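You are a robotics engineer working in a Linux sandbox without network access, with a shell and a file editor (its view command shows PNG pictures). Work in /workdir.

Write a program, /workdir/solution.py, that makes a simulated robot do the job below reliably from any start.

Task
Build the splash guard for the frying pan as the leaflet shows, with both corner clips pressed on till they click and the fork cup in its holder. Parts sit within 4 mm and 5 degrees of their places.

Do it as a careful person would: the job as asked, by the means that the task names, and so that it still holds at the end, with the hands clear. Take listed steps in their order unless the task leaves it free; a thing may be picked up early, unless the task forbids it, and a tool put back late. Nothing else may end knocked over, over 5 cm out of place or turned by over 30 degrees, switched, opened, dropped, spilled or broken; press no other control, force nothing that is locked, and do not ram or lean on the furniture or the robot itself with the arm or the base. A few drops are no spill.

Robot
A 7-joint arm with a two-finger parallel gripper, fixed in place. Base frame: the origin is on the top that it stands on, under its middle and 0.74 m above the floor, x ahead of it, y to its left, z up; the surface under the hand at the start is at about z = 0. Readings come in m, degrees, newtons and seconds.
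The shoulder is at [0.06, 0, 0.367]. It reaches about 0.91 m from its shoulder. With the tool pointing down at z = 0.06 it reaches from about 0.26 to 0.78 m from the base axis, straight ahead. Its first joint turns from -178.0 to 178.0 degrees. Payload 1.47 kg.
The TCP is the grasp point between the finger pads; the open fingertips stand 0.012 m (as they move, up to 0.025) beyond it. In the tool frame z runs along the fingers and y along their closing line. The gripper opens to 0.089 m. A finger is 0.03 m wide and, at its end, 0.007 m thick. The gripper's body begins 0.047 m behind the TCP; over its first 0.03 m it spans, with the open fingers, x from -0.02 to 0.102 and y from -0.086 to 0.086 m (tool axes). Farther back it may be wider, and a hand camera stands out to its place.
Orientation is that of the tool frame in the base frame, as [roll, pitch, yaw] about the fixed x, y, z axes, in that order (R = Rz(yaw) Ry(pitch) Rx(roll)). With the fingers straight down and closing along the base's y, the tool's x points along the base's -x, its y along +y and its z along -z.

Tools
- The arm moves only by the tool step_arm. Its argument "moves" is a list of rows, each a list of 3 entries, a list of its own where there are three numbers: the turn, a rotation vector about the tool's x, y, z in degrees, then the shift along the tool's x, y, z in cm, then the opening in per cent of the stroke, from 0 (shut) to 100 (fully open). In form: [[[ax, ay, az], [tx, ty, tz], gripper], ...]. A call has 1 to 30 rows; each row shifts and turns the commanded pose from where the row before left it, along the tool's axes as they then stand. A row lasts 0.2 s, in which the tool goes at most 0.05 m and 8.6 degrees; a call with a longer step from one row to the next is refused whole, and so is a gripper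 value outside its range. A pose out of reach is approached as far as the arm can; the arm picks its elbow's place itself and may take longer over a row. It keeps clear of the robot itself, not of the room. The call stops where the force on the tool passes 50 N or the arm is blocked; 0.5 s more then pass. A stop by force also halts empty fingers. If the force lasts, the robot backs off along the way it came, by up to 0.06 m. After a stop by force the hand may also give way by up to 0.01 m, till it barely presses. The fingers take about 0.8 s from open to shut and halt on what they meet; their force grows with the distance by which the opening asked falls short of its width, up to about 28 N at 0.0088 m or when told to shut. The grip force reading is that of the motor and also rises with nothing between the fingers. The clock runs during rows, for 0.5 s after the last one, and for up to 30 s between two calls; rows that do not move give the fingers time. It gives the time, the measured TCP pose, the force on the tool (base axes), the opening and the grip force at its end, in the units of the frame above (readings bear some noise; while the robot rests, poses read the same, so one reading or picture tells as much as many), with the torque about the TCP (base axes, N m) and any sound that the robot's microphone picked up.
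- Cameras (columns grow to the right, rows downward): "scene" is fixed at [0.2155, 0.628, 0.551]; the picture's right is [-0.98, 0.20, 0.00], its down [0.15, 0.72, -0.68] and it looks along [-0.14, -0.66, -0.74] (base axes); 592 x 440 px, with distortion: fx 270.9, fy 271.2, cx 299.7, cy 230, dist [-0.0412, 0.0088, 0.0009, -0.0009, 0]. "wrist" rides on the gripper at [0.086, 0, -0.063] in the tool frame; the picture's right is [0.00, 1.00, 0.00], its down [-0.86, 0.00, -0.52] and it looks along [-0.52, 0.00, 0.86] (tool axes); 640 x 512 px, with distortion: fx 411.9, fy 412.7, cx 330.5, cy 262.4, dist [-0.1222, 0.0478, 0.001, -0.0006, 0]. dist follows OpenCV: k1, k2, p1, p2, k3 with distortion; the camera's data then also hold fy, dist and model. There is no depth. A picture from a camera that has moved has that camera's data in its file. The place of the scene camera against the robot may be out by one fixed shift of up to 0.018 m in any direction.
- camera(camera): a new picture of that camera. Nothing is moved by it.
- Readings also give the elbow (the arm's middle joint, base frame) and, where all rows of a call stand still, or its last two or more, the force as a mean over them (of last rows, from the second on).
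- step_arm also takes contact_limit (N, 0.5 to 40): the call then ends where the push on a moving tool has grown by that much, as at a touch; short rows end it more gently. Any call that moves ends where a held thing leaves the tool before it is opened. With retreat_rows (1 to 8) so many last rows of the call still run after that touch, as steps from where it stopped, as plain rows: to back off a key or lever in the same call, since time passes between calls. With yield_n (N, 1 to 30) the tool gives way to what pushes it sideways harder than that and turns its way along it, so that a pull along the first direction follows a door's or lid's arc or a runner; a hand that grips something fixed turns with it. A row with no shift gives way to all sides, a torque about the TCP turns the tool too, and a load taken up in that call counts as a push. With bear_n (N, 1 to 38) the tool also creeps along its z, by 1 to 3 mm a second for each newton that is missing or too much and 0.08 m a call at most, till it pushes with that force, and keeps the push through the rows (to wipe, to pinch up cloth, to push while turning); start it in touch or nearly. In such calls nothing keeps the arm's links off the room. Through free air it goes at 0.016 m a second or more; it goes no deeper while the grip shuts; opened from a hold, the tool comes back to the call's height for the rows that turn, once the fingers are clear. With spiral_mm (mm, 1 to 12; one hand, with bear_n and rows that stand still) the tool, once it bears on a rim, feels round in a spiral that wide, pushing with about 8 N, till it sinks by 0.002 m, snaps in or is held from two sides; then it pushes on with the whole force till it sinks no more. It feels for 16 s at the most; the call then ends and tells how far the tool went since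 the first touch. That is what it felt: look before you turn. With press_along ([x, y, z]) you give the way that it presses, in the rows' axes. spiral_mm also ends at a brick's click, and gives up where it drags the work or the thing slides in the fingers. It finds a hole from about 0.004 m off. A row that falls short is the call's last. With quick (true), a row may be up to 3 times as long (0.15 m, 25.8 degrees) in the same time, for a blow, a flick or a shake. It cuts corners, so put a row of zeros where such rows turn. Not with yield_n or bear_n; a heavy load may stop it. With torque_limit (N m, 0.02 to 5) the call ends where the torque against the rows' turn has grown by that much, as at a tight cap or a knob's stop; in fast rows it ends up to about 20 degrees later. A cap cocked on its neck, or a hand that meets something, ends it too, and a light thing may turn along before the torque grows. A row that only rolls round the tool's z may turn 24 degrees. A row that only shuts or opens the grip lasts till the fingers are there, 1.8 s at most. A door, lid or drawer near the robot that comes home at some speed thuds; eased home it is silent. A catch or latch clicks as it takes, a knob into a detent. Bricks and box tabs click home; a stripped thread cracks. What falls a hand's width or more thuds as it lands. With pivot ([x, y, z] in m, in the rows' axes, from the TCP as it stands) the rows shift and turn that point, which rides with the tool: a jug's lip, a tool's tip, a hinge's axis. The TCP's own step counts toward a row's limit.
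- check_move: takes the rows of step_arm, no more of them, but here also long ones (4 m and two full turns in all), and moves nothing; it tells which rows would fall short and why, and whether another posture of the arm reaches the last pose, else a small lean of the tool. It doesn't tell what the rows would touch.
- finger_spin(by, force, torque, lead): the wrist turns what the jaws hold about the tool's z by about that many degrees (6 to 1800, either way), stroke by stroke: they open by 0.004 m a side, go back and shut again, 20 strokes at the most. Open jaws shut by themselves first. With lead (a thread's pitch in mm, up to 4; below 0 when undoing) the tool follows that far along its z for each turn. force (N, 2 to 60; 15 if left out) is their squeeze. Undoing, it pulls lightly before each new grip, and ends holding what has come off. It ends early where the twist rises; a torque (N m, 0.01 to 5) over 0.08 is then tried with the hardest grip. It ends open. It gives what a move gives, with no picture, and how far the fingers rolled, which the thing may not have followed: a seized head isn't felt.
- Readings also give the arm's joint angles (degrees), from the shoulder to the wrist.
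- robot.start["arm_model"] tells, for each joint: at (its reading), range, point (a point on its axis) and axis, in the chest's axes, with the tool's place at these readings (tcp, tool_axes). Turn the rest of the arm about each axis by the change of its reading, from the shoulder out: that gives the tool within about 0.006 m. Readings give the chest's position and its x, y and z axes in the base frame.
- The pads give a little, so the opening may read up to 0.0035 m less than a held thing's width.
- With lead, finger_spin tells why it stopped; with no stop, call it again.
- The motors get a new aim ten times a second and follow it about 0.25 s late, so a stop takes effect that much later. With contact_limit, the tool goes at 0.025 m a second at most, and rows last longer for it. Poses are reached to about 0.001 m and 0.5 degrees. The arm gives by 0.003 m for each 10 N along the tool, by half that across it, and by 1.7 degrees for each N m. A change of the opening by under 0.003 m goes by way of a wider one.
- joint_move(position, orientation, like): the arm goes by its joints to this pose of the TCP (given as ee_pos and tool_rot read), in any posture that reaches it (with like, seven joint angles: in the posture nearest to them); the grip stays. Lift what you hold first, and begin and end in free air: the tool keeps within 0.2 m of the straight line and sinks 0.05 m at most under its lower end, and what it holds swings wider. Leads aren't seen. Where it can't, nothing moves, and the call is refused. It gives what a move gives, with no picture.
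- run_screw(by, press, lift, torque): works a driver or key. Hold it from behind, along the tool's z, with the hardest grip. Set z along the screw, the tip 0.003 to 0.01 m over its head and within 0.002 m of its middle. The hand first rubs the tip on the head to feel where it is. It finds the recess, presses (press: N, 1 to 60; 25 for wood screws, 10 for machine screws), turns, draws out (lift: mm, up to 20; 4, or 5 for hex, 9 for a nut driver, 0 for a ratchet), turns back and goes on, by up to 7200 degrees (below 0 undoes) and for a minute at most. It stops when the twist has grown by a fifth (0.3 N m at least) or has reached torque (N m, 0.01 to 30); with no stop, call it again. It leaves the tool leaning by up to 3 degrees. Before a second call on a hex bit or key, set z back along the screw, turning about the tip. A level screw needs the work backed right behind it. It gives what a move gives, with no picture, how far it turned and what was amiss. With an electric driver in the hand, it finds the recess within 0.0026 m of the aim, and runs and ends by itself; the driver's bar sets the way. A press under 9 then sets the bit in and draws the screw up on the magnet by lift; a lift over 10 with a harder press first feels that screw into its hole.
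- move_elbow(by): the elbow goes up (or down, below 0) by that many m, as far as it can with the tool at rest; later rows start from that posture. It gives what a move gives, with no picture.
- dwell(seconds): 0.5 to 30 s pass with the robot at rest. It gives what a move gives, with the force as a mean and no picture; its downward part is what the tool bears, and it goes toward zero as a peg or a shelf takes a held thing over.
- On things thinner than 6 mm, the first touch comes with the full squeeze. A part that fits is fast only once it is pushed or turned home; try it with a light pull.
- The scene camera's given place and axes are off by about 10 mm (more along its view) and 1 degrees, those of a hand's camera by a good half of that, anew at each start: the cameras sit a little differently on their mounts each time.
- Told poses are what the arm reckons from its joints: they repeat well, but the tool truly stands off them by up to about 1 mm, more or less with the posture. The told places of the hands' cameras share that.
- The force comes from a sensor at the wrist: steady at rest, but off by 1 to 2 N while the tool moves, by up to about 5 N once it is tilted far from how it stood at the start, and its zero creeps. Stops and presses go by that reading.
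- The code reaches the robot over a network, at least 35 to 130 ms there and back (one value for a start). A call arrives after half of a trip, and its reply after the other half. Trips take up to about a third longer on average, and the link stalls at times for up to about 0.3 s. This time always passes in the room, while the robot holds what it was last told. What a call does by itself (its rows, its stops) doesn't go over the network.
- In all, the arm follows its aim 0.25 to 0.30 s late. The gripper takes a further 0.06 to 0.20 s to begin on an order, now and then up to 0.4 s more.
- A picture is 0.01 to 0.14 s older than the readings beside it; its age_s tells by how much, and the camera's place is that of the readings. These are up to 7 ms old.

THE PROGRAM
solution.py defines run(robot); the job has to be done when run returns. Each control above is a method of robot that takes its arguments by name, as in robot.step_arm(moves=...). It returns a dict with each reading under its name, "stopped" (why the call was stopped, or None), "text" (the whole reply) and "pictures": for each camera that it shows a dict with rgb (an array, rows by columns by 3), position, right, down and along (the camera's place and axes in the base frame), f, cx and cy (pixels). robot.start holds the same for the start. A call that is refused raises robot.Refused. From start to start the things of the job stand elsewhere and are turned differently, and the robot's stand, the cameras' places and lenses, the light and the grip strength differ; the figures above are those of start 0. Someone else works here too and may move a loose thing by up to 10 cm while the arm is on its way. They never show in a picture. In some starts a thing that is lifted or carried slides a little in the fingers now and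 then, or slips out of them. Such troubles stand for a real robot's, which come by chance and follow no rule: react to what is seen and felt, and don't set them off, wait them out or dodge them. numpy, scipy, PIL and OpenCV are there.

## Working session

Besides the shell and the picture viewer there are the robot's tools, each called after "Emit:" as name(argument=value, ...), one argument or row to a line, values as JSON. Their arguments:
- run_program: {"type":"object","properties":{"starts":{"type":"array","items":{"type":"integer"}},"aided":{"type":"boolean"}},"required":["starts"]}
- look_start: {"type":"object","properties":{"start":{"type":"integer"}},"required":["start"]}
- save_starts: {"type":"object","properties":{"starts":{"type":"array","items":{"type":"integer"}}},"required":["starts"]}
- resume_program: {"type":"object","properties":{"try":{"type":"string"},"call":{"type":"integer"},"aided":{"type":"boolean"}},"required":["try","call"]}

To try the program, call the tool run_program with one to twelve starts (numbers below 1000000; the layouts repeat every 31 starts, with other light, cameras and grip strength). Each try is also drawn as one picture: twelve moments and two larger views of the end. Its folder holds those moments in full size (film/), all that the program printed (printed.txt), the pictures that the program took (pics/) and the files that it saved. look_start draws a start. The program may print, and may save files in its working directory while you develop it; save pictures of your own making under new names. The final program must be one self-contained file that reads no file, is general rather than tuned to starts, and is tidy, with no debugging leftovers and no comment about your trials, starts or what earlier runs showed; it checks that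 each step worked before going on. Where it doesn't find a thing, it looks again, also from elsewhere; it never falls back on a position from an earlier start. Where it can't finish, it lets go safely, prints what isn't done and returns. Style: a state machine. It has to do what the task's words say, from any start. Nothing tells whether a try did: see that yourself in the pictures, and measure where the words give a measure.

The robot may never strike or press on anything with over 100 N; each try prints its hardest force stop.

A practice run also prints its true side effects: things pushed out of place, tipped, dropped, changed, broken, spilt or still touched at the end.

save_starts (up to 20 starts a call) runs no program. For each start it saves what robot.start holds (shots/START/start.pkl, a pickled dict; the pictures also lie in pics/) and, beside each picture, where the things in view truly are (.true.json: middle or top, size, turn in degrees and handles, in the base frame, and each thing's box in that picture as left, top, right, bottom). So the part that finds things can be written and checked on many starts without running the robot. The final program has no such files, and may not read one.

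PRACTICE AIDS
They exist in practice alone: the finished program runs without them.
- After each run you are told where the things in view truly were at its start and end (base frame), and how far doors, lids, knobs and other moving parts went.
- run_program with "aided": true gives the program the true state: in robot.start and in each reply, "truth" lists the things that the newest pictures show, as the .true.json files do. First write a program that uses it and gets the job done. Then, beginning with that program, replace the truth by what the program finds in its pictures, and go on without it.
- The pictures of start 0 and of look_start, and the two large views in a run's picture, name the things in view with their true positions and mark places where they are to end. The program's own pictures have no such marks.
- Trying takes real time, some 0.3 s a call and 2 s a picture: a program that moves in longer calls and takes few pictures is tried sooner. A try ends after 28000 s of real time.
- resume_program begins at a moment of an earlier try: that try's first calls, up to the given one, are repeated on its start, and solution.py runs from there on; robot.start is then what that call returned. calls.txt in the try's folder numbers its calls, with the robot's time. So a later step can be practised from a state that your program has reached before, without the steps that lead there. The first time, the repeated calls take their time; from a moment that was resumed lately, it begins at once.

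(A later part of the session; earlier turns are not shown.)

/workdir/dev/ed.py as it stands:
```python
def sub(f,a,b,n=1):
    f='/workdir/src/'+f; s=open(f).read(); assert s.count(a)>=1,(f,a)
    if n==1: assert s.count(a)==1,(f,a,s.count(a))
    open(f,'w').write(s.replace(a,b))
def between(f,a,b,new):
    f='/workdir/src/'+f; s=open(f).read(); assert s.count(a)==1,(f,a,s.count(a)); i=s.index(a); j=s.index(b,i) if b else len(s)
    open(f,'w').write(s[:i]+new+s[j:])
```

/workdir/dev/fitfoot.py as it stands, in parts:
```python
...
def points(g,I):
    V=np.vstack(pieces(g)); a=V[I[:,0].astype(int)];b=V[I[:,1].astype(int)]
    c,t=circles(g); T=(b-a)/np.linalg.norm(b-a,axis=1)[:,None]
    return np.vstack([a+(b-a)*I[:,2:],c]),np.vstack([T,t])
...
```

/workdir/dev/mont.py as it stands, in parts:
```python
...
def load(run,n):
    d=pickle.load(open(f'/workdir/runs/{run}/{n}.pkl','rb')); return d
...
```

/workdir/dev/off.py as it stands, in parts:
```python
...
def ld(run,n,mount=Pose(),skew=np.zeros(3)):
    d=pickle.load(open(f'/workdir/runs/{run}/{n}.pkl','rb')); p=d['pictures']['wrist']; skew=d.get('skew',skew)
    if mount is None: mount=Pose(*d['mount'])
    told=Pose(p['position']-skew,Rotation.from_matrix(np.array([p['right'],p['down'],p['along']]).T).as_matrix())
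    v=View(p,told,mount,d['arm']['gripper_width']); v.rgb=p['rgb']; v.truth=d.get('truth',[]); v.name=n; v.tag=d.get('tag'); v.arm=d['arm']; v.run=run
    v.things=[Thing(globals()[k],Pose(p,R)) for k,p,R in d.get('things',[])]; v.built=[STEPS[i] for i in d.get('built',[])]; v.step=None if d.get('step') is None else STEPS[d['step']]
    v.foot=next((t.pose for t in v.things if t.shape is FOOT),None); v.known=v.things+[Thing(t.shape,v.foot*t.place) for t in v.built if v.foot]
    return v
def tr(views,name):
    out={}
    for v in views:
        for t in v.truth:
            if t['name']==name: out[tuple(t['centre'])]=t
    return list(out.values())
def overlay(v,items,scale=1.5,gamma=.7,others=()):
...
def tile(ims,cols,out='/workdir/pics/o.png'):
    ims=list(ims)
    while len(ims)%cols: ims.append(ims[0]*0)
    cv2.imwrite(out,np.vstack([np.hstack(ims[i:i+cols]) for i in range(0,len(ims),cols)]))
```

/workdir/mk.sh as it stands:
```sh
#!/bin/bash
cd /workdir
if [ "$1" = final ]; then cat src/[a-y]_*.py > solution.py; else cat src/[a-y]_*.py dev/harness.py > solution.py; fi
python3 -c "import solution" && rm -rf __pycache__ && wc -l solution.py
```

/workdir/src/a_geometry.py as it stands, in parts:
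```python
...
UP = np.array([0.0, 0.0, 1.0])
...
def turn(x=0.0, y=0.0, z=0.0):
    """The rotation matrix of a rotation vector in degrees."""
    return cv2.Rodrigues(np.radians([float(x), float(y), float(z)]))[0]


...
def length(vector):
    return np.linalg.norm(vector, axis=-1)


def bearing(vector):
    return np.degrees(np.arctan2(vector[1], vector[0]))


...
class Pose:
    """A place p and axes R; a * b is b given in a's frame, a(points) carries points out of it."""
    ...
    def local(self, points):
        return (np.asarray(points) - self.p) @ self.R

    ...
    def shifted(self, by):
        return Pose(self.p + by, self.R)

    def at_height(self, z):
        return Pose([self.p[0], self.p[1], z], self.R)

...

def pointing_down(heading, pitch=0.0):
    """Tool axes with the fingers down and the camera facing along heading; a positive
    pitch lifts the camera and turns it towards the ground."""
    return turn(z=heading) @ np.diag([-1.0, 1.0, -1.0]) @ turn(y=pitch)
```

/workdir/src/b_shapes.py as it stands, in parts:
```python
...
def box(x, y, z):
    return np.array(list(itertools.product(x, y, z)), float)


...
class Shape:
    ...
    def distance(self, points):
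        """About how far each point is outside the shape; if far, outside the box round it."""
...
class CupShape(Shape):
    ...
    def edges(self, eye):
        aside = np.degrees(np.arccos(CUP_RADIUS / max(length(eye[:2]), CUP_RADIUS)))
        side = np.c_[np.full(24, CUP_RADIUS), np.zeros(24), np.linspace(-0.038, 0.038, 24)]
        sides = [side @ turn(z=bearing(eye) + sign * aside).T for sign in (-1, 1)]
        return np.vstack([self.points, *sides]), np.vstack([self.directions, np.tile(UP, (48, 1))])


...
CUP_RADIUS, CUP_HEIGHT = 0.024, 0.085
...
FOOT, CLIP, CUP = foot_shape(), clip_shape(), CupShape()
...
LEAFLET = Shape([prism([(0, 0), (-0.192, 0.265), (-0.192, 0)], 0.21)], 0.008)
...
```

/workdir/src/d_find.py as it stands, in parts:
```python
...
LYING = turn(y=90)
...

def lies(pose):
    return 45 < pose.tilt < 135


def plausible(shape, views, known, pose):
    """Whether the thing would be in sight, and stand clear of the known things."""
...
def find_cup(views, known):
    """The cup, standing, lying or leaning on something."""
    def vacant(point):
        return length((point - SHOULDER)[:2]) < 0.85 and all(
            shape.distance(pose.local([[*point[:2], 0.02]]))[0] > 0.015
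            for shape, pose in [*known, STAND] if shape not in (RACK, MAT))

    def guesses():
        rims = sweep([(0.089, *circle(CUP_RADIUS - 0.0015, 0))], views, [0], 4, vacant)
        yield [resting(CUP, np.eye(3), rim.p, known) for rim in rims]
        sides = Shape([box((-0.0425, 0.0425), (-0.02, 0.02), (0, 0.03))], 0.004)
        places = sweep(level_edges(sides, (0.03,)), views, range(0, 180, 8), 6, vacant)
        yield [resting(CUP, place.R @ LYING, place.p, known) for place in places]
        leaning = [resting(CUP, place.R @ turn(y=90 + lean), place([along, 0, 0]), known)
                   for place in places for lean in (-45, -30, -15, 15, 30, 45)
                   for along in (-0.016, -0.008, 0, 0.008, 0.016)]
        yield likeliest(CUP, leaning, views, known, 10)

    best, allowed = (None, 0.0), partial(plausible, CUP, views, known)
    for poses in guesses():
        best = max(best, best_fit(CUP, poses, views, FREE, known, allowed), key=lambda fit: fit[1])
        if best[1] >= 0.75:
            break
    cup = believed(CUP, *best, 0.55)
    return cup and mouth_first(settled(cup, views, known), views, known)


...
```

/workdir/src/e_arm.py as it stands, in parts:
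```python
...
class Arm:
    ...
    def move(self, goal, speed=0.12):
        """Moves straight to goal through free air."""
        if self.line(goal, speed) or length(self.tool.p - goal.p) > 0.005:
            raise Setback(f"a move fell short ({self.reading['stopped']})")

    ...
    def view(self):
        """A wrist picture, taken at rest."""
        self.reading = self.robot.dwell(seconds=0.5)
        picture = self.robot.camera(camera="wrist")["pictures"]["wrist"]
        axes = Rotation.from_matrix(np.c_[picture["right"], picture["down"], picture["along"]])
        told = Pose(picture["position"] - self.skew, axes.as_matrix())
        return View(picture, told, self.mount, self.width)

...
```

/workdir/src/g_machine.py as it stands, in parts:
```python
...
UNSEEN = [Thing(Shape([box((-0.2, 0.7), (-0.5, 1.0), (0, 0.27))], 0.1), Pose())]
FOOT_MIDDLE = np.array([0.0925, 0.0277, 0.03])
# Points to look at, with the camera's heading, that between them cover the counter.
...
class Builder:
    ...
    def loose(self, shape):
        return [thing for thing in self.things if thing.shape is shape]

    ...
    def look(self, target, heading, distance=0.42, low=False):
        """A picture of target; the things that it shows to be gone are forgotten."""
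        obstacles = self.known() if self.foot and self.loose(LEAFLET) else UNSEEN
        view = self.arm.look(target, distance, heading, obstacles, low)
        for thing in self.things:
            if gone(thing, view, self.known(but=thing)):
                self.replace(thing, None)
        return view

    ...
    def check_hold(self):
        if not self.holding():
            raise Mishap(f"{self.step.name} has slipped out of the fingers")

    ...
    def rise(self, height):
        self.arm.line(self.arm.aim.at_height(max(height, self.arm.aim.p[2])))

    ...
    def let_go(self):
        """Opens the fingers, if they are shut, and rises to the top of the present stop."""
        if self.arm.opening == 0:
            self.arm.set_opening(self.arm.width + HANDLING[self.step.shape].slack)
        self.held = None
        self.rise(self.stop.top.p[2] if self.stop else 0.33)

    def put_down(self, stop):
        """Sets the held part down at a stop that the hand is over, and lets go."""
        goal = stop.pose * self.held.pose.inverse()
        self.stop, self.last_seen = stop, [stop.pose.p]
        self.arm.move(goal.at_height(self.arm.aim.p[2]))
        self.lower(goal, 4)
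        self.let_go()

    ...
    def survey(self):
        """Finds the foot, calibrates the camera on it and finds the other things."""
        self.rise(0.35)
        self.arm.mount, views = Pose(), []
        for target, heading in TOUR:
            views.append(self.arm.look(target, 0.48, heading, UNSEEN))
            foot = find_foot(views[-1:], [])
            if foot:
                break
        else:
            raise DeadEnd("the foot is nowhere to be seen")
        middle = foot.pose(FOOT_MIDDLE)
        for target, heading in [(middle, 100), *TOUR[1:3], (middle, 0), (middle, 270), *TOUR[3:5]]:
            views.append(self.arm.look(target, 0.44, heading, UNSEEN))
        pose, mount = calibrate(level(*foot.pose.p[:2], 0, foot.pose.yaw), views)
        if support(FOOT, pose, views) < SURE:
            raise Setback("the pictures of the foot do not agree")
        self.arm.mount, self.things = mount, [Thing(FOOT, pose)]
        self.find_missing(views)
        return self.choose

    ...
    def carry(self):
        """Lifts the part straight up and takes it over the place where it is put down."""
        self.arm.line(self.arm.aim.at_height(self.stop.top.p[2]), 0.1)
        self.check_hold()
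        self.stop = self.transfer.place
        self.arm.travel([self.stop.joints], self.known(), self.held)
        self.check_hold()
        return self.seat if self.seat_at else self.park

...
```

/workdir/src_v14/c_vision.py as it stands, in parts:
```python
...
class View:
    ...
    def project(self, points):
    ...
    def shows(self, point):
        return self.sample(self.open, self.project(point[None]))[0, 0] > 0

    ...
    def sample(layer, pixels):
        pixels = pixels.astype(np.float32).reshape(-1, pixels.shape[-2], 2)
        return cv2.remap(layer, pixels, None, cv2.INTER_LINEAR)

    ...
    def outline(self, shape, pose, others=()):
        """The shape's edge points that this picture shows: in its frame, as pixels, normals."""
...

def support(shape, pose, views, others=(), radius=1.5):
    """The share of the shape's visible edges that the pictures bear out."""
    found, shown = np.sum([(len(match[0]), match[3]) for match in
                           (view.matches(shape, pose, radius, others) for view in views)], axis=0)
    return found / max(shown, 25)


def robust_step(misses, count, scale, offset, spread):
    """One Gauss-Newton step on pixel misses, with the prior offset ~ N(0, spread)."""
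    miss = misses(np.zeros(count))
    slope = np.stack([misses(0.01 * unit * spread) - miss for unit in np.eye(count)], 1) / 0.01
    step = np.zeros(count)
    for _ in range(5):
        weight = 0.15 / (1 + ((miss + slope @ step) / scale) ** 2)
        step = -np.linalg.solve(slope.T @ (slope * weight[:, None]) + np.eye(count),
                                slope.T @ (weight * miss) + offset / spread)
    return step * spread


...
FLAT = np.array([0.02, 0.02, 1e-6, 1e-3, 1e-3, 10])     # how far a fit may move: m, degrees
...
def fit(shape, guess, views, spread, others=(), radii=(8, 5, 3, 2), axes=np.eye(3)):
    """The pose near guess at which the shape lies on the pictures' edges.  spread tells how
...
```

View /workdir/pics/o.png

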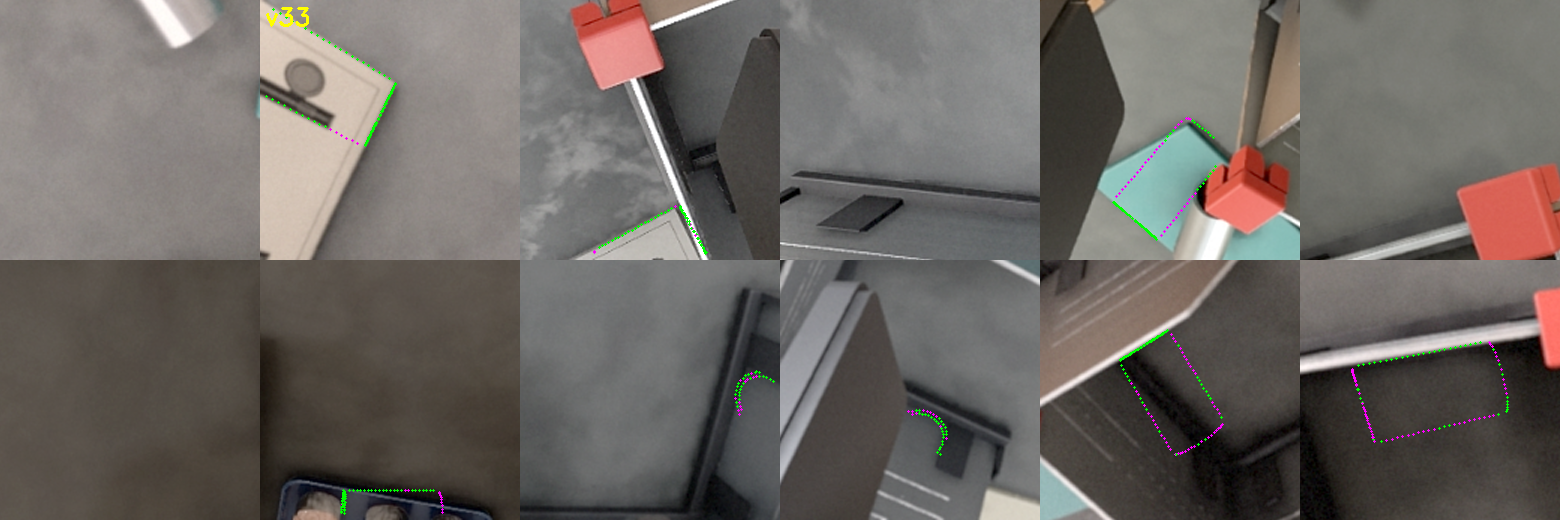

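```bash
cd /workdir && cat > /tmp/e.py <<'E'
exec(open('/workdir/dev/ed.py').read())
sub('b_shapes.py','''        return np.vstack([self.points, *sides]), np.vstack([self.directions, np.tile(UP, (48, 1))])
''','''        every = 1 if abs(eye[2]) > 0.4 * length(eye) else 3     # rims seen edge-on run together
        return (np.vstack([self.points[::every], *sides]),
                np.vstack([self.directions[::every], np.tile(UP, (48, 1))]))
''')
sub('d_find.py','''    best, allowed = (None, 0.0), partial(plausible, CUP, views, known)
    for poses''','''    def allowed(pose):
        matches = [view.matches(CUP, pose, 1.5, known) for view in views]
        agreeing = sum(len(found) > 0.45 * max(shown, 70) for found, _, _, shown in matches)
        return agreeing >= 2 and plausible(CUP, views, known, pose)

    best = None, 0.0
    for poses''')
E
python3 /tmp/e.py; (python3 dev/t15.py runs/018_* > /tmp/a.txt &) ; python3 dev/t15.py runs/016_* runs/015_* > /tmp/b.txt; sleep 5; cat /tmp/a.txt /tmp/b.txt | cut -c5-; cat dev/t9.py
```

```text
start34 v30 found [0.41 0.47 0.04] tilt 0/0 err 1 sup 0.92 [True, True] 0.4s 
start34 v32 found [0.41 0.47 0.04] tilt 0/0 err 1 sup 0.96 [True, True] 0.4s 
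start40 v30 found [0.16 0.42 0.02] tilt 90/90 err 1 sup 0.76 [True, True] 0.8s 
start40 v32 found [0.16 0.42 0.02] tilt 90/90 err 1 sup 0.76 [True, True] 0.9s 
start40 v41 found [0.26 0.67 0.02] tilt 90/90 err 1 sup 0.76 [True, True] 0.8s 
start42 v32 found [0.43 0.51 0.04] tilt 103/90 err 143 sup 0.56 [True, True] 2.4s GHOST
start45 v34 found [0.13 0.5  0.02] tilt 90/90 err 1 sup 0.68 [True, True] 1.9s 
start45 v43 found [0.32 0.62 0.02] tilt 90/90 err 1 sup 0.90 [True, True] 0.8s 
start47 v36 found [0.35 0.49 0.03] tilt 90/90 err 2 sup 0.84 [True, True] 0.9s 
start47 v38 found [0.35 0.49 0.03] tilt 90/90 err 2 sup 0.78 [True, True] 0.8s 
start47 v47 found [0.26 0.57 0.02] tilt 90/90 err 2 sup 0.85 [True, True] 0.8s 
start49 v39 found [0.27 0.6  0.04] tilt 0/0 err 2 sup 0.94 [True, True] 0.3s 
start49 v43 MISSED [0.349, 0.796, 0.024] 90 [True, False]
start49 v45 MISSED [0.349, 0.796, 0.024] 90 [True, False]
start57 v30 found [0.5  0.37 0.03] tilt 103/78 err 1 sup 0.82 [True, True] 1.7s 
start57 v32 found [0.5  0.37 0.03] tilt 102/78 err 4 sup 0.89 [True, True] 0.8s 
start57 v34 MISSED [0.5, 0.369, 0.031] 78 [True, True]
start57 v47 found [0.5  0.37 0.03] tilt 96/78 err 6 sup 0.78 [True, True] 0.8s 
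start57 v68 MISSED [0.358, 0.529, 0.032] 90 [True, False]
start57 v70 found [0.36 0.53 0.03] tilt 90/90 err 1 sup 0.66 [True, True] 0.8s 
start58 v32 MISSED [0.115, 0.501, 0.047] 137 [True, False]
start58 v34 found [0.11 0.5  0.05] tilt 136/137 err 1 sup 0.81 [True, True] 1.7s 
start58 v40 MISSED [0.115, 0.501, 0.047] 137 [True, False]
start36 v50 found [0.39 0.61 0.05] tilt 0/0 err 2 sup 0.98 [True, True] 0.3s 
start36 v52 found [0.39 0.61 0.05] tilt 0/0 err 1 sup 1.00 [True, True] 0.3s 
start38 v48 MISSED [0.359, 0.834, 0.024] 90 [True, False]
start38 v50 MISSED [0.359, 0.834, 0.024] 90 [True, True]
start38 v56 MISSED [0.359, 0.834, 0.024] 90 [True, True]
start40 v54 found [0.22 0.46 0.04] tilt 180/180 err 1 sup 0.86 [True, True] 1.9s 
start40 v56 found [0.22 0.46 0.04] tilt 180/180 err 1 sup 0.87 [True, True] 1.9s 
start42 v44 found [0.5  0.68 0.02] tilt 90/90 err 1 sup 0.57 [True, True] 1.9s 
start42 v52 found [0.5  0.68 0.02] tilt 90/90 err 1 sup 0.55 [True, True] 1.8s 
start42 v65 MISSED [0.506, 0.184, 0.053] 180 [True, True]
start44 v56 found [0.17 0.67 0.02] tilt 90/90 err 6 sup 0.70 [True, True] 2.0s 
start44 v64 MISSED [0.141, 0.96, 0.024] 90 [True, True]
start44 v72 found [ 0.59 -0.09  0.02] tilt 90/90 err 1140 sup 0.58 [False, False] 1.8s GHOST
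start44 v116 MISSED [0.141, 0.96, 0.024] 90 [True, False]
start57 v51 found [0.53 0.49 0.02] tilt 90/90 err 2 sup 0.84 [True, True] 1.9s 
start57 v59 found [0.53 0.49 0.02] tilt 90/90 err 2 sup 0.76 [True, True] 0.8s 
start26 v30 found [0.53 0.36 0.02] tilt 90/90 err 3 sup 0.73 [True, True] 1.8s 
start26 v32 found [0.53 0.36 0.02] tilt 90/90 err 3 sup 0.76 [True, True] 1.6s 
start26 v36 found [0.53 0.36 0.02] tilt 90/90 err 3 sup 0.72 [True, True] 1.8s 
start26 v38 found [0.53 0.36 0.02] tilt 90/90 err 3 sup 0.76 [True, True] 1.0s 
exec(open('/workdir/dev/off.py').read())
NAME={FOOT:'splash guard foot',RACK:'slotted panel board',MAT:'teal clip board',LEAFLET:'splash guard leaflet',WIDE:'wide guard panel',WING:'guard wing',CLIP:'corner clip',CUP:'fork cup'}
for run in sys.argv[1:]:
    run=run.rstrip('/').split('/')[-1]; t0=time.time()
    n=0
    while pickle.load(open(f'/workdir/runs/{run}/v%02d.pkl'%n,'rb'))['tag']=='survey': n+=1
    V=[ld(run,'v%02d'%i) for i in range(n)]
    foot=next(filter(None,(find_foot([v],[]) for v in V)))
    pose,mount=calibrate(level(*foot.pose.p[:2],0,foot.pose.yaw),V)
    b=Builder.__new__(Builder); b.things=[Thing(FOOT,pose)]; b.built=[]; b.find_missing(V); out=[]
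    for t in b.things:
        c=t.pose({FOOT:[.0925,.0277,.033],RACK:[0,0,.019],MAT:[0,0,.004],LEAFLET:[-.096,0,.133]}.get(t.shape,[0,0,0]))
        T=min(tr(V,NAME[t.shape]),key=lambda u:length(u['centre']-c)); e=length(T['centre']-c)*1000
        sp=support(*t,V,b.known(but=t))
        out.append('%s %.0f/%.2f%s%s'%(NAME[t.shape].split()[-2 if t.shape in(RACK,MAT) else -1],e,sp,'' if t.shape not in(CLIP,CUP) or t.pose.tilt+T['tilt']<1 else ' t%.0f:%d'%(t.pose.tilt,T['tilt']),' BAD' if e>(12 if t.shape is LEAFLET else 5) else ''))
    print(run,len(b.things),' '.join(out),'%.0fs'%(time.time()-t0),flush=True)
```

```bash
cd /workdir && cat > /tmp/q.py <<'E'
exec(open('/workdir/dev/off.py').read())
ims=[]
for run,i in (('018_start42',32),('016_start42',44),('018_start57',70),('018_start45',34),('018_start58',30)):
    vs=[ld(run,'v%02d'%k,None) for k in ((i,i+1) if i!=30 else (28,30))]
    known=[t for t in vs[1].known if t.shape is not CUP]
    c=find_cup(vs,known) if i!=30 else [t for t in vs[1].known if t.shape is CUP][0]
    for v in vs:
        T=tr([v],'fork cup')[0]
        im=overlay(v,[c],1.5,others=known); px=(v.project(np.array([T['centre']]))[0]*1.5).astype(int)
        x=int(np.clip(px[0]-150,0,960-300)); y=int(np.clip(px[1]-150,0,768-300)); ims.append(im[y:y+300,x:x+300])
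        print(run,v.name,T['centre'],T['tilt'],round(v.faint,3))
tile(ims,4)
E
python3 /tmp/q.py; sed -n '/DROP/,$p' runs/018_start42/log.txt | head -20 | cut -c1-150
```

```text
018_start42 v32 [0.372, 0.639, 0.024] 90 0.012
018_start42 v33 [0.372, 0.639, 0.024] 90 0.012
016_start42 v44 [0.495, 0.677, 0.024] 90 0.013
016_start42 v45 [0.495, 0.677, 0.024] 90 0.013
018_start57 v70 [0.358, 0.529, 0.032] 90 0.012
018_start57 v71 [0.358, 0.529, 0.032] 90 0.012
018_start45 v34 [0.131, 0.498, 0.024] 90 0.015
018_start45 v35 [0.131, 0.498, 0.024] 90 0.015
018_start58 v28 [0.22, 0.5, 0.024] 90 0.013
018_start58 v30 [0.22, 0.5, 0.024] 90 0.012
   DROP test at 0.17
 284.1 recover  v30 the fork cup
 287.0 search   v30 the fork cup
   at_place the fork cup none
   find fork cup ('fork cup', array([0.373, 0.638, 0.024]), 90, 0.56, 'true-est[-1.4 0.7 -0.0] tilt 90/90')
 307.7 examine  v34 the fork cup
 319.3 plan     v36 the fork cup
   from [0.373 0.638 0.024] tilt 90 to [0.506 0.183 0.052] lean 30 60 cost 108 
 319.3 approach v36 the fork cup
   over v36 [-0.3  1.5  0.3] 0.87 true-est[-1.1 -0.9 -0.3] tilt 90/90
 329.7 grip     v37 the fork cup
   width 0.048 held [-0.06   0.     0.392]
 337.3 carry    v38 the fork cup
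 344.1 seat     v38 the fork cup
   foot [ 1.556 -0.05 ] 0.07 true-est[-2.6 0.4 0.0] tilt 0/0 | held [-0.7  0.3 -1.6] [0. 0. 0.] true-est[-2.2 0.2 0.9] tilt 0/0
   lower gap -0.5 xy [-0.477  0.015] F [-0.9, -0.6, -1.0]  stopped in row 10: the force on the tool chan
 359.9 check    v39 the fork cup
   at_place the fork cup True [ 0.167 -0.611  0.012] [-0.1  0.   0. ] 0.98 true-est[-1.6 1.1 0.5] tilt 0/0
 361.0 inspect  v40 
   foot [-0.997  0.353] -0.2 true-est[-1.3 0.1 0.0] tilt 0/0
```

View /workdir/pics/o.png

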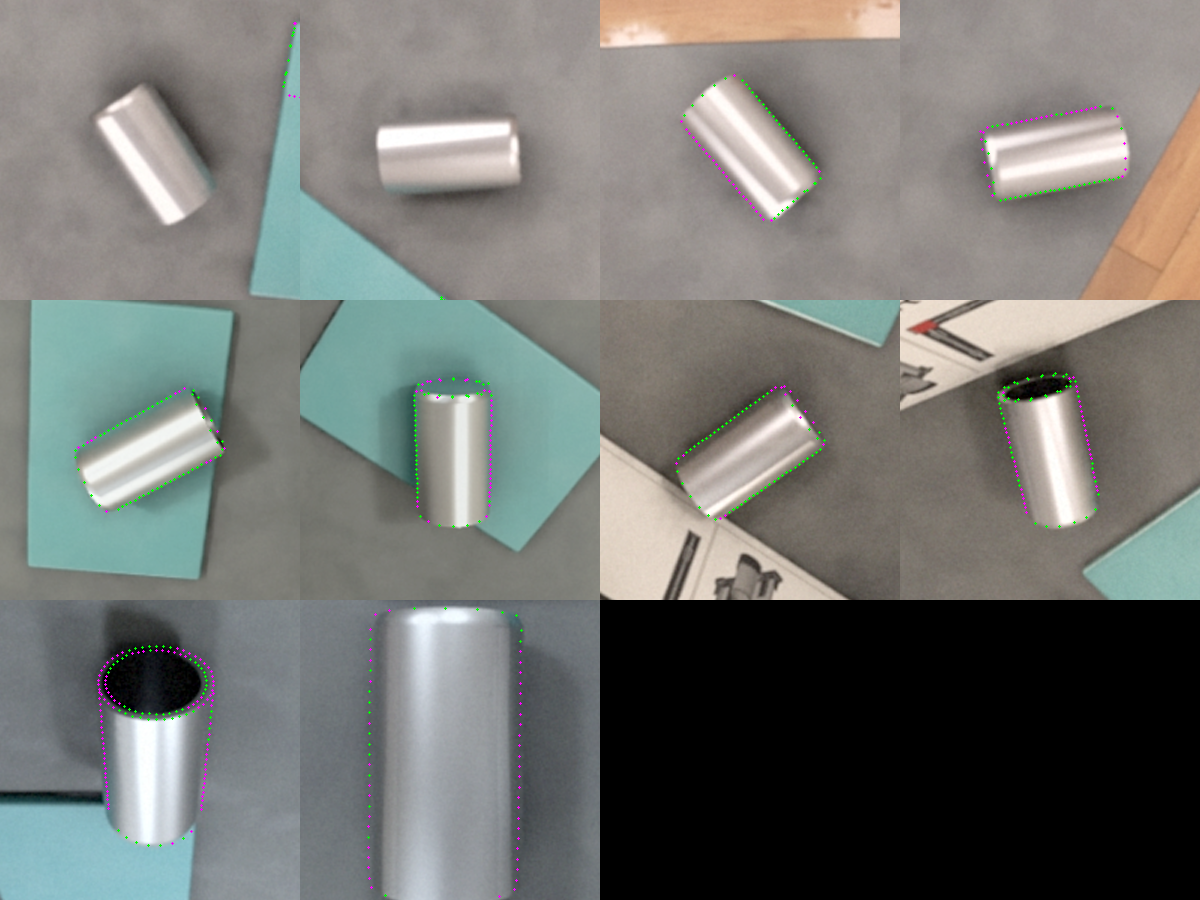

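```bash
cd /workdir && cat > /tmp/q.py <<'E'
exec(open('/workdir/dev/off.py').read())
def gleam(pose, view):
    facing = bearing(pose.local(view.eye.p))
    lines = [np.c_[np.full(7, CUP_RADIUS), np.zeros(7), np.linspace(-0.03, 0.03, 7)] @ turn(z=facing + aside).T for aside in np.degrees(np.arcsin(np.linspace(-0.9, 0.9, 19)))]
    px=view.project(pose(np.array(lines)))
    if view.sample(view.open,px).mean()<.95: return None
    shades = view.sample(view.grey, px)
    profile = np.median(shades, 1); top=profile.argmax()
    return min(profile[top]-profile[:top+1].min(), profile[top]-profile[top:].min()), np.abs(shades - profile[:, None]).mean()
rng=np.random.default_rng(0); TT=[];GG=[]
for run in sorted(glob.glob('/workdir/runs/01[2-9]_*')):
    run=os.path.basename(run); last=None
    for f in sorted(glob.glob(f'/workdir/runs/{run}/v*.pkl')):
        d=pickle.load(open(f,'rb'))
        if 'things' not in d: continue
        C=[(p,R) for k,p,R in d['things'] if k=='CUP']; T=[t for t in d['truth'] if t['name']=='fork cup']
        if not C or not T or not 40<T[0]['tilt']<140 or length(C[0][0]-T[0]['centre'])>.006: continue
        if d['tag'] not in('search','examine','approach','grip') : continue
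        v=ld(run,os.path.basename(f)[:-4],None); pose=Pose(*C[0]); others=[t for t in v.known if t.shape is not CUP]
        if len(v.outline(CUP,pose,others)[0])<.9*len(v.outline(CUP,pose)[0]): continue
        g=gleam(pose,v)
        if g: TT.append((*g,support(CUP,fit(CUP,pose,[v],FLAT/4,others,(5,3,2)),[v],others),run,v.name,v.tag))
        for _ in range(20):
            q=Pose([rng.uniform(.1,.6),rng.uniform(-.2,.8),.024],turn(z=rng.uniform(0,360))@LYING)
            if length(q.p-pose.p)<.09 or not v.shows(q.p): continue
            q=fit(CUP,q,[v],FLAT,others); g=gleam(q,v)
            if g and plausible(CUP,[v],others,q): GG.append((*g,support(CUP,q,[v],others)))
A=np.array([t[:3] for t in TT]); G=np.array(GG); print(len(A),len(G))
for X in (A,G): print(np.percentile(np.c_[X,X[:,0]-2*X[:,1]],[0,2,10,50,90,98,100],axis=0).T)
for t in sorted(TT,key=lambda t:t[0]-2*t[1])[:8]: print(np.array(t[:3]),t[3:])
E
python3 /tmp/q.py
```

```text
110 291
[[ 0.03  0.23  0.49  0.64  0.88  1.05  1.07]
 [ 0.01  0.01  0.01  0.03  0.06  0.1   0.17]
 [ 0.48  0.51  0.56  0.8   0.91  0.95  0.98]
 [-0.05  0.14  0.42  0.6   0.78  0.92  1.01]]
[[ 0.    0.    0.    0.01  0.05  0.14  0.74]
 [ 0.    0.01  0.01  0.03  0.13  0.25  0.36]
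 [ 0.    0.    0.    0.06  0.24  0.38  0.53]
 [-0.72 -0.43 -0.22 -0.04 -0.01  0.01  0.51]]
[0.03 0.04 0.79] ('018_start42', 'v34', 'examine')
[0.21 0.04 0.49] ('015_start26', 'v72', 'approach')
[0.22 0.04 0.51] ('015_start26', 'v56', 'approach')
[0.23 0.04 0.48] ('015_start26', 'v48', 'approach')
[0.26 0.06 0.67] ('018_start49', 'v48', 'examine')
[0.24 0.04 0.51] ('015_start26', 'v80', 'approach')
[0.24 0.04 0.54] ('015_start26', 'v64', 'approach')
[0.39 0.03 0.89] ('018_start40', 'v44', 'examine')
```

```bash
cd /workdir && cat > /tmp/e.py <<'E'
exec(open('/workdir/dev/ed.py').read())
between('c_vision.py','def support(','def robust_step(','''def gleams(cup, view):
    """Whether the picture shows the bright stripe that runs along a steel tube at this pose."""
    line = box((CUP_RADIUS,), (0,), np.linspace(-0.03, 0.03, 7))
    turns = bearing(cup.local(view.eye.p)) + np.degrees(np.arcsin(np.linspace(-0.9, 0.9, 19)))
    shades = view.sample(view.grey, view.project(cup([line @ turn(z=z).T for z in turns])))
    across = np.median(shades, 1)
    top = across.argmax()
    ridge = across[top] - max(across[:top + 1].min(), across[top:].min())
    return view.shows(cup.p) and ridge > 0.1 + 2 * np.abs(shades.T - across).mean()


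def support(shape, pose, views, others=(), radius=1.5):
    """The share of the shape's visible edges that the pictures bear out.  A lying cup mirrors
    the counter and has a faint outline, so its gleam counts as well."""
    found, shown = np.sum([(len(match[0]), match[3]) for match in
                           (view.matches(shape, pose, radius, others) for view in views)], axis=0)
    share = found / max(shown, 25)
    if shape is CUP and lies(pose):
        share += 0.15 if any(gleams(pose, view) for view in views) else -0.15
    return share


''')
sub('d_find.py','''def lies(pose):
    return 45 < pose.tilt < 135


''','')
sub('a_geometry.py','''def pointing_down(''','''def lies(pose):
    return 45 < pose.tilt < 135


def pointing_down(''')
sub('d_find.py','''        matches = [view.matches(CUP, pose, 1.5, known) for view in views]
        agreeing = sum(len(found) > 0.45 * max(shown, 70) for found, _, _, shown in matches)
        return agreeing >= 2 and plausible(CUP, views, known, pose)
''','''        agreeing = [view for view in views if len(view.outline(CUP, pose, known)[0]) > 45
                    and support(CUP, pose, [view], known) > 0.45]
        return len(agreeing) >= 2 and plausible(CUP, agreeing, known, pose)
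''')
sub('d_find.py','if best[1] >= 0.75:','if best[1] >= 0.8:')
E
python3 /tmp/e.py; (python3 dev/t15.py runs/018_* > /tmp/a.txt &) ; python3 dev/t15.py runs/016_* runs/015_* > /tmp/b.txt; sleep 5; cat /tmp/a.txt /tmp/b.txt | awk '/GHOST|MISSED/ {print; next} {printf "%s:%s/%s ", $(NF-5),$(NF-3),$(NF-7)}'; ls -d runs/*_start{14,27,45,58,76,89,107,120}
```

```text
1:0.92/0/0 1:0.96/0/0 1:0.91/90/90 1:0.91/90/90 1:0.91/90/90 2:0.68/90/90 1:0.83/90/90 1:1.05/90/90 2:0.99/90/90 2:0.93/90/90 2:1.00/90/90 2:0.94/0/0 018_start49 v43 MISSED [0.349, 0.796, 0.024] 90 [True, False]
018_start49 v45 MISSED [0.349, 0.796, 0.024] 90 [True, False]
1:0.97/103/78 4:1.04/102/78 018_start57 v34 MISSED [0.5, 0.369, 0.031] 78 [True, True]
6:0.93/96/78 018_start57 v68 MISSED [0.358, 0.529, 0.032] 90 [True, False]
1:0.81/90/90 018_start58 v32 MISSED [0.115, 0.501, 0.047] 137 [True, False]
4:0.90/133/137 018_start58 v40 MISSED [0.115, 0.501, 0.047] 137 [True, False]
2:0.98/0/0 1:1.00/0/0 016_start38 v48 MISSED [0.359, 0.834, 0.024] 90 [True, False]
016_start38 v50 MISSED [0.359, 0.834, 0.024] 90 [True, True]
016_start38 v56 MISSED [0.359, 0.834, 0.024] 90 [True, True]
1:0.86/180/180 1:0.87/180/180 1:0.72/90/90 1:0.70/90/90 016_start42 v65 MISSED [0.506, 0.184, 0.053] 180 [True, True]
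6:0.86/90/90 016_start44 v64 MISSED [0.141, 0.96, 0.024] 90 [True, True]
016_start44 v116 MISSED [0.141, 0.96, 0.024] 90 [True, False]
2:0.99/90/90 2:0.91/90/90 3:0.88/90/90 3:0.91/90/90 3:0.87/90/90 3:0.91/90/90 runs/010_start14
runs/010_start27
runs/012_start14
runs/012_start27
runs/017_start107
runs/017_start120
runs/017_start45
runs/017_start58
runs/017_start76
runs/017_start89
runs/018_start45
runs/018_start58
```

```bash
cd /workdir && python3 dev/t9.py runs/012_start{14,27} runs/017_start{107,120,45,58,76,89} runs/018_start{45,58} runs/015_start{22,25,21,4} | cut -c1-220; cat dev/t3.py
```

```text
012_start14 10 foot 1/0.78 leaflet 6/0.80 panel 1/0.80 clip 2/0.93 wing 2/0.89 panel 1/0.92 wing 2/0.83 cup 2/0.85 t90:90 clip 2/0.65 clip 2/0.63 16s
012_start27 10 foot 1/0.82 leaflet 4/0.66 panel 1/0.83 clip 1/0.93 wing 1/0.88 wing 1/0.85 panel 1/0.87 cup 1/0.93 t90:90 clip 1/0.76 clip 1/0.72 15s
017_start107 10 foot 0/0.82 leaflet 3/0.74 panel 1/0.83 clip 1/0.92 wing 0/0.87 panel 0/0.87 wing 2/0.83 cup 0/0.83 t90:90 clip 1/0.69 clip 1/0.75 17s
017_start120 10 foot 1/0.80 leaflet 5/0.74 panel 1/0.88 clip 1/0.93 panel 1/0.93 wing 1/0.89 wing 1/0.84 cup 0/0.94 t90:90 clip 2/0.72 clip 1/0.68 15s
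017_start45 10 foot 1/0.78 leaflet 3/0.81 panel 1/0.82 clip 0/0.96 panel 1/0.87 wing 1/0.79 wing 1/0.79 cup 0/0.90 t90:90 clip 0/0.69 clip 1/0.75 15s
017_start58 10 foot 2/0.79 leaflet 5/0.64 panel 2/0.79 clip 2/0.92 wing 1/0.85 wing 1/0.85 panel 1/0.83 cup 2/0.90 t90:90 clip 2/0.68 clip 3/0.61 15s
017_start76 10 foot 2/0.84 leaflet 7/0.85 panel 1/0.93 clip 2/0.95 wing 1/0.89 panel 2/0.90 wing 1/0.83 cup 2/1.03 t90:90 clip 2/0.74 clip 2/0.77 17s
017_start89 10 foot 1/0.80 leaflet 9/0.67 panel 1/0.88 clip 0/0.94 panel 1/0.91 wing 1/0.87 wing 1/0.86 cup 1/0.89 t90:90 clip 0/0.72 clip 1/0.68 16s
018_start45 10 foot 1/0.79 leaflet 3/0.79 panel 1/0.82 clip 0/0.97 panel 1/0.84 wing 1/0.80 wing 2/0.73 cup 0/0.94 t90:90 clip 0/0.71 clip 1/0.73 16s
018_start58 10 foot 2/0.78 leaflet 4/0.64 panel 3/0.79 clip 2/0.92 wing 1/0.86 wing 1/0.85 panel 1/0.85 cup 2/0.88 t90:90 clip 2/0.69 clip 3/0.63 17s
015_start22 10 foot 1/0.77 leaflet 4/0.67 panel 0/0.82 clip 0/0.93 wing 1/0.89 panel 0/0.90 wing 1/0.83 cup 2/0.83 clip 0/0.69 clip 1/0.74 16s
015_start25 10 foot 1/0.85 leaflet 1/0.76 panel 1/0.91 clip 1/0.94 wing 1/0.91 panel 2/0.91 wing 2/0.86 cup 1/0.95 clip 1/0.77 clip 1/0.83 16s
015_start21 10 foot 0/0.85 leaflet 2/0.69 panel 1/0.91 clip 1/0.96 panel 2/0.89 wing 1/0.89 wing 2/0.86 cup 1/0.93 clip 1/0.77 clip 1/0.78 15s
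015_start4 10 foot 0/0.84 leaflet 4/0.71 panel 1/0.91 clip 1/0.97 panel 1/0.97 wing 1/0.91 wing 1/0.91 cup 1/0.94 clip 1/0.79 clip 0/0.72 16s
exec(open('/workdir/dev/off.py').read())
import json
def world(s):
    T={}
    for f in glob.glob(f'/workdir/shots/{s}/pics/*.true.json'):
        d=json.load(open(f)); d=d if isinstance(d,list) else d.get('things',d)
        for t in d: T[(t['name'],tuple(t['centre']))]=t
    for f in glob.glob(f'/workdir/runs/0[01][08234]_start{s}/[sv]0[0-6].pkl')+glob.glob(f'/workdir/runs/008_start{s}/s[12].pkl'):
        for t in pickle.load(open(f,'rb'))['truth']: T[(t['name'],tuple(t['centre']))]=t
    K=[]
    for t in T.values():
        n=t['name']; x,y,z=t['centre']; yaw=t['yaw']
        if 'foot' in n: foot=level(x,y,0,yaw-90)*Pose([-.0925,-.0277,0]); K.append(Thing(FOOT,foot))
        elif 'wide' in n: K.append(Thing(WIDE,level(x,y,z,yaw)))
        elif 'wing' in n: K.append(Thing(WING,level(x,y,z,yaw+180)))
        elif 'cup' in n: K.append(Thing(CUP,Pose([x,y,z],turn(z=180)@LYING) if t['tilt']>45 else level(x,y,z,0)))
        elif n=='corner clip': K.append(Thing(CLIP,level(x,y,z,yaw)))
        elif 'slotted' in n: K.append(Thing(RACK,level(x,y,0,yaw-90)))
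        elif 'teal' in n: K.append(Thing(MAT,level(x,y,0,yaw-90)))
        elif 'leaflet' in n: K.append(Thing(LEAFLET,level(x,y,0,yaw-90)*Pose([.096,0,0])))
    return foot,K
class A: pass
if __name__=='__main__':
  for s in sys.argv[1:]:
    st=pickle.load(open(f'/workdir/shots/{s}/start.pkl','rb')); arm=A(); arm.chain=Chain(st); arm.joints=np.array([40,-10,0,120,0,60,40.])
    foot,K=world(s); built=[]; out=[]
    for step in STEPS:
        place=foot*step.place
        for hop in range(3):
            t0=time.time(); loose=[t for t in K if t.shape is step.shape]
            opts=[Planner(arm,[k for k in K if k is not t]+built,[]).direct(t,place) for t in loose]
            tr_=min(filter(None,opts),key=lambda t:t.cost,default=None); det=False
            if not tr_: tr_=Planner(arm,[k for k in K if k is not loose[0]]+built,[]).detour(loose[0],place); det=True
            if not tr_: out.append('NONE'); break
            K=[k for k in K if k is not tr_.thing]; load=Thing(step.shape,tr_.grip.inverse())
            n0=len(arm.chain.route(arm.joints,tr_.pick.joints,lambda q:arm.chain.room(q,.089,K+built+[tr_.thing])) or []) or 'X'
            n1=len(arm.chain.route(tr_.pick.joints,tr_.place.joints,lambda q:arm.chain.room(q,HANDLING[step.shape].width,K+built,load)) or []) or 'X'
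            arm.joints=tr_.place.joints
            ln=lambda st:angle_between(st.top.R[:,2],-UP)
            out.append('%sc%.0f(%.0f,%.0f)r%s%s %.0fs'%('PARK%s '%tr_.place.pose.p[:2] if det else '',tr_.cost,ln(tr_.pick),ln(tr_.place),n0,n1,time.time()-t0))
            if not det: break
            K.append(Thing(step.shape,tr_.place.pose))
        built.append(Thing(step.shape,place))
    print(s,' | '.join(out),flush=True)
```

```bash
cd /workdir && cat > /tmp/e.py <<'E'
exec(open('/workdir/dev/ed.py').read())
sub('g_machine.py','''    def put_down(self, stop):''','''    def draw_out(self):
        """Takes the held part out from under a seated clip, on which it would catch in rising."""
        part = self.arm.aim * self.held.pose
        for clip in (pose for shape, pose in self.known() if shape is CLIP and pose.p[2] > 0.15):
            below = clip.at_height(part.p[2]).p
            lacking = 0.03 - self.held.shape.distance(part.local([below]))[0]
            if lacking > 0:
                away = (part.p - below) / length(part.p - below)
                self.arm.move(self.arm.aim.shifted(lacking * (away + UP)))

    def put_down(self, stop):''')
sub('g_machine.py','''        """Lifts the part straight up and takes it over the place where it is put down."""
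''','''        """Lifts the part straight up and takes it over the place where it is put down."""
        self.draw_out()
''')
sub('g_machine.py','''        obstacles = self.known() if self.foot and self.loose(LEAFLET) else UNSEEN
        view =''','''        obstacles = self.known()
        if not (self.foot and self.loose(LEAFLET)):
            self.rise(LOOKOUT)
            obstacles += UNSEEN
        view =''')
sub('g_machine.py','self.rise(0.35)','self.rise(LOOKOUT)')
sub('g_machine.py','if self.stop else 0.33)','if self.stop else LOOKOUT)')
sub('g_machine.py','FOOT_MIDDLE =','LOOKOUT = 0.35          # a height at which the hand is over all that may stand on the counter\nFOOT_MIDDLE =')
E
python3 /tmp/e.py; (python3 dev/t3.py $(seq 0 15) > /tmp/a.txt &) ; python3 dev/t3.py $(seq 16 30) > /tmp/b.txt; sleep 15; cat /tmp/a.txt /tmp/b.txt | sed 's/c[0-9]*([0-9,]*)//g; s/ [0-9]*s//g' | paste - - 
```

```text
0 r11 | r11 | r11 | r11 | r11 | r11	1 r11 | r11 | r11 | r11 | r11 | r11
2 r11 | r11 | r11 | r21 | r12 | r21	3 r11 | r11 | r11 | r11 | r11 | r21
4 r11 | r11 | r11 | r11 | r12 | r11	5 r11 | r11 | r11 | r11 | r11 | r11
6 r11 | r11 | r11 | r11 | r12 | r12	7 r11 | r11 | r11 | r11 | r11 | r11
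8 r11 | r11 | r11 | r11 | r11 | r11	9 r11 | r11 | r11 | r11 | r11 | r11
10 r11 | r11 | r11 | r11 | r11 | r21	11 r11 | r11 | r11 | r11 | r11 | r11
12 r11 | r11 | r11 | r11 | r12 | r21	13 r11 | r11 | r11 | r11 | r11 | r12
14 r11 | r11 | r11 | r11 | r11 | r12	15 r11 | r11 | r11 | r11 | r12 | r11
16 r11 | r11 | r11 | r11 | r12 | r11	17 r11 | r11 | r11 | r11 | r11 | r11
18 r11 | r11 | r11 | r21 | r12 | r21	19 r11 | r11 | r11 | r11 | r11 | r11
20 r11 | r11 | r11 | r11 | r12 | r11	21 r11 | r11 | r11 | r11 | PARK[0.26 0.72] r11 | r11 | r11
22 r11 | r11 | r11 | r11 | r12 | r11	23 r11 | r11 | r11 | r11 | r12 | r21
24 r11 | r11 | r11 | r11 | r12 | r21	25 r11 | r11 | r11 | r11 | r11 | r11
26 r11 | r11 | r11 | r11 | r11 | r11	27 r11 | r11 | r11 | r21 | r11 | r21
28 r11 | r11 | r11 | r11 | r12 | r11	29 r11 | r11 | r11 | r21 | r11 | r11
30 r11 | r11 | r11 | r11 | r11 | r21	
```

```bash
cd /workdir && for r in runs/0{09,10,11,12,13,14,15,17}_*; do if [ -f $r/log.txt ]; then s=$(grep -h "slipped\|left the tool" $r/printed.txt | sed 's/has slipped out of the fingers//' | cut -c1-50 | tr '\n' ';'); [ -n "$s" ] && echo "$r $s => $(tail -1 $r/printed.txt | cut -c1-50)"; fi; done; ls -d runs/0{09,10,11,12,13,14,15,17}_* | wc -l
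```

```text
runs/012_start3 carry: the wide panel ; => The splash guard is built.
runs/013_start13 carry: the arm was stopped on its way (the held th; => The splash guard is built.
runs/013_start16 carry: the wing by the holder ; => The splash guard is built.
runs/013_start4 carry: the wide panel ;carry: the wide panel ;carry: the wing by the holder ;carry: the arm was stopped on its way (the held th; => Not done: the other wing, the clip by the holder, 
runs/013_start8 carry: the wing by the holder ;carry: the clip by the holder ;carry: the arm was stopped on its way (the held th; => The splash guard is built.
runs/014_start18 carry: the other wing ; => The splash guard is built.
runs/014_start26 carry: the wing by the holder ; => Not done: the wing by the holder, the other wing, 
runs/015_start22 carry: the wing by the holder ;carry: the other wing ; => The splash guard is built.
runs/015_start26 carry: the fork cup ; => Not done: the fork cup
runs/015_start6 carry: the other clip ;carry: the other clip ; => The splash guard is built.
59
```

```bash
cd /workdir && ./mk.sh && cat dev/sc.py dev/lg.py | head -40; df -h /workdir | tail -1
```

```text
1682 solution.py
exec(open('/workdir/dev/off.py').read())
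# true end state of aided runs: worst offset of each part from its place (mm), tilt (deg)
NM={WIDE:'wide guard panel',WING:'guard wing',CLIP:'corner clip',CUP:'fork cup'}
for d in sorted(glob.glob('/workdir/runs/%s_start*'%sys.argv[1])):
    fs=sorted(glob.glob(d+'/v*.pkl'),key=lambda f:int(f.split('/v')[-1][:-4]))[-3:]
    T=[t for f in fs for t in pickle.load(open(f,'rb'))['truth']]
    F=[t for t in T if 'foot' in t['name']]
    if not F: print(d[14:],'no foot'); continue
    foot=level(*F[-1]['centre'][:2],0,F[-1]['yaw']-90)*Pose([-.0925,-.0277,0]); out=[]; ok=True
    for s in STEPS:
        p=(foot*s.place); c=[t for t in T if t['name']==NM[s.shape]]
        if not c: out.append('-'); ok=False; continue
        t=min(c,key=lambda t:length(t['centre']-p.p)); e=length(t['centre']-p.p)*1000
        dy=0 if s.shape is CUP else wrap(t['yaw']-p.yaw-(180 if s.shape is WING else 0),{WIDE:180,WING:360,CLIP:90}[s.shape])
        out.append('%.0f/%d'%(e,max(t['tilt'],abs(dy)))); ok&=e<4 and max(t['tilt'],abs(dy))<5
    print(d[14:],'OK ' if ok else 'BAD',' '.join(out))
import sys,glob,re
# prints the noteworthy lines of logs
for d in sorted(glob.glob('/workdir/runs/%s_start*'%sys.argv[1])):
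    L=open(d+'/log.txt').read().split('\n'); print('==',d.split('/')[-1],L[1][:60])
    state=''
    for i,l in enumerate(L):
        if re.match(r'\s*\d+\.\d ',l): state=l.strip(); continue
        m=re.search(r'true-est\[(\S+) (\S+) (\S+)\]',l); bad=False
        if m and 'held' not in l: bad=max(abs(float(x)) for x in m.groups()[:2])>2.5 or abs(float(m.group(3)))>4
        m2=re.search(r'held .*true-est\[(\S+) (\S+) (\S+)\]',l)
        if m2: bad=max(abs(float(x)) for x in m2.groups()[:2])>2.5 or abs(float(m2.group(3)))>10
        g=re.search(r'lower gap (\S+)',l)
        if g and abs(float(g.group(1)))>(11 if 'panel' in state or 'wing' in state else 3): bad=True
        sp=re.search(r'\] (0\.\d\d) true',l)
        if sp and 'held' not in l and float(sp.group(1))<0.66: bad=True
        if ('search' in state and l.endswith('none')): continue
        if bad or any(k in l for k in ('!!','NONE','False','none','GONE','PARK','Traceback','find ')): print(state[:40],'|',l.strip()[:170])
/dev/vda        252G  6.6G   75G   9% /
```

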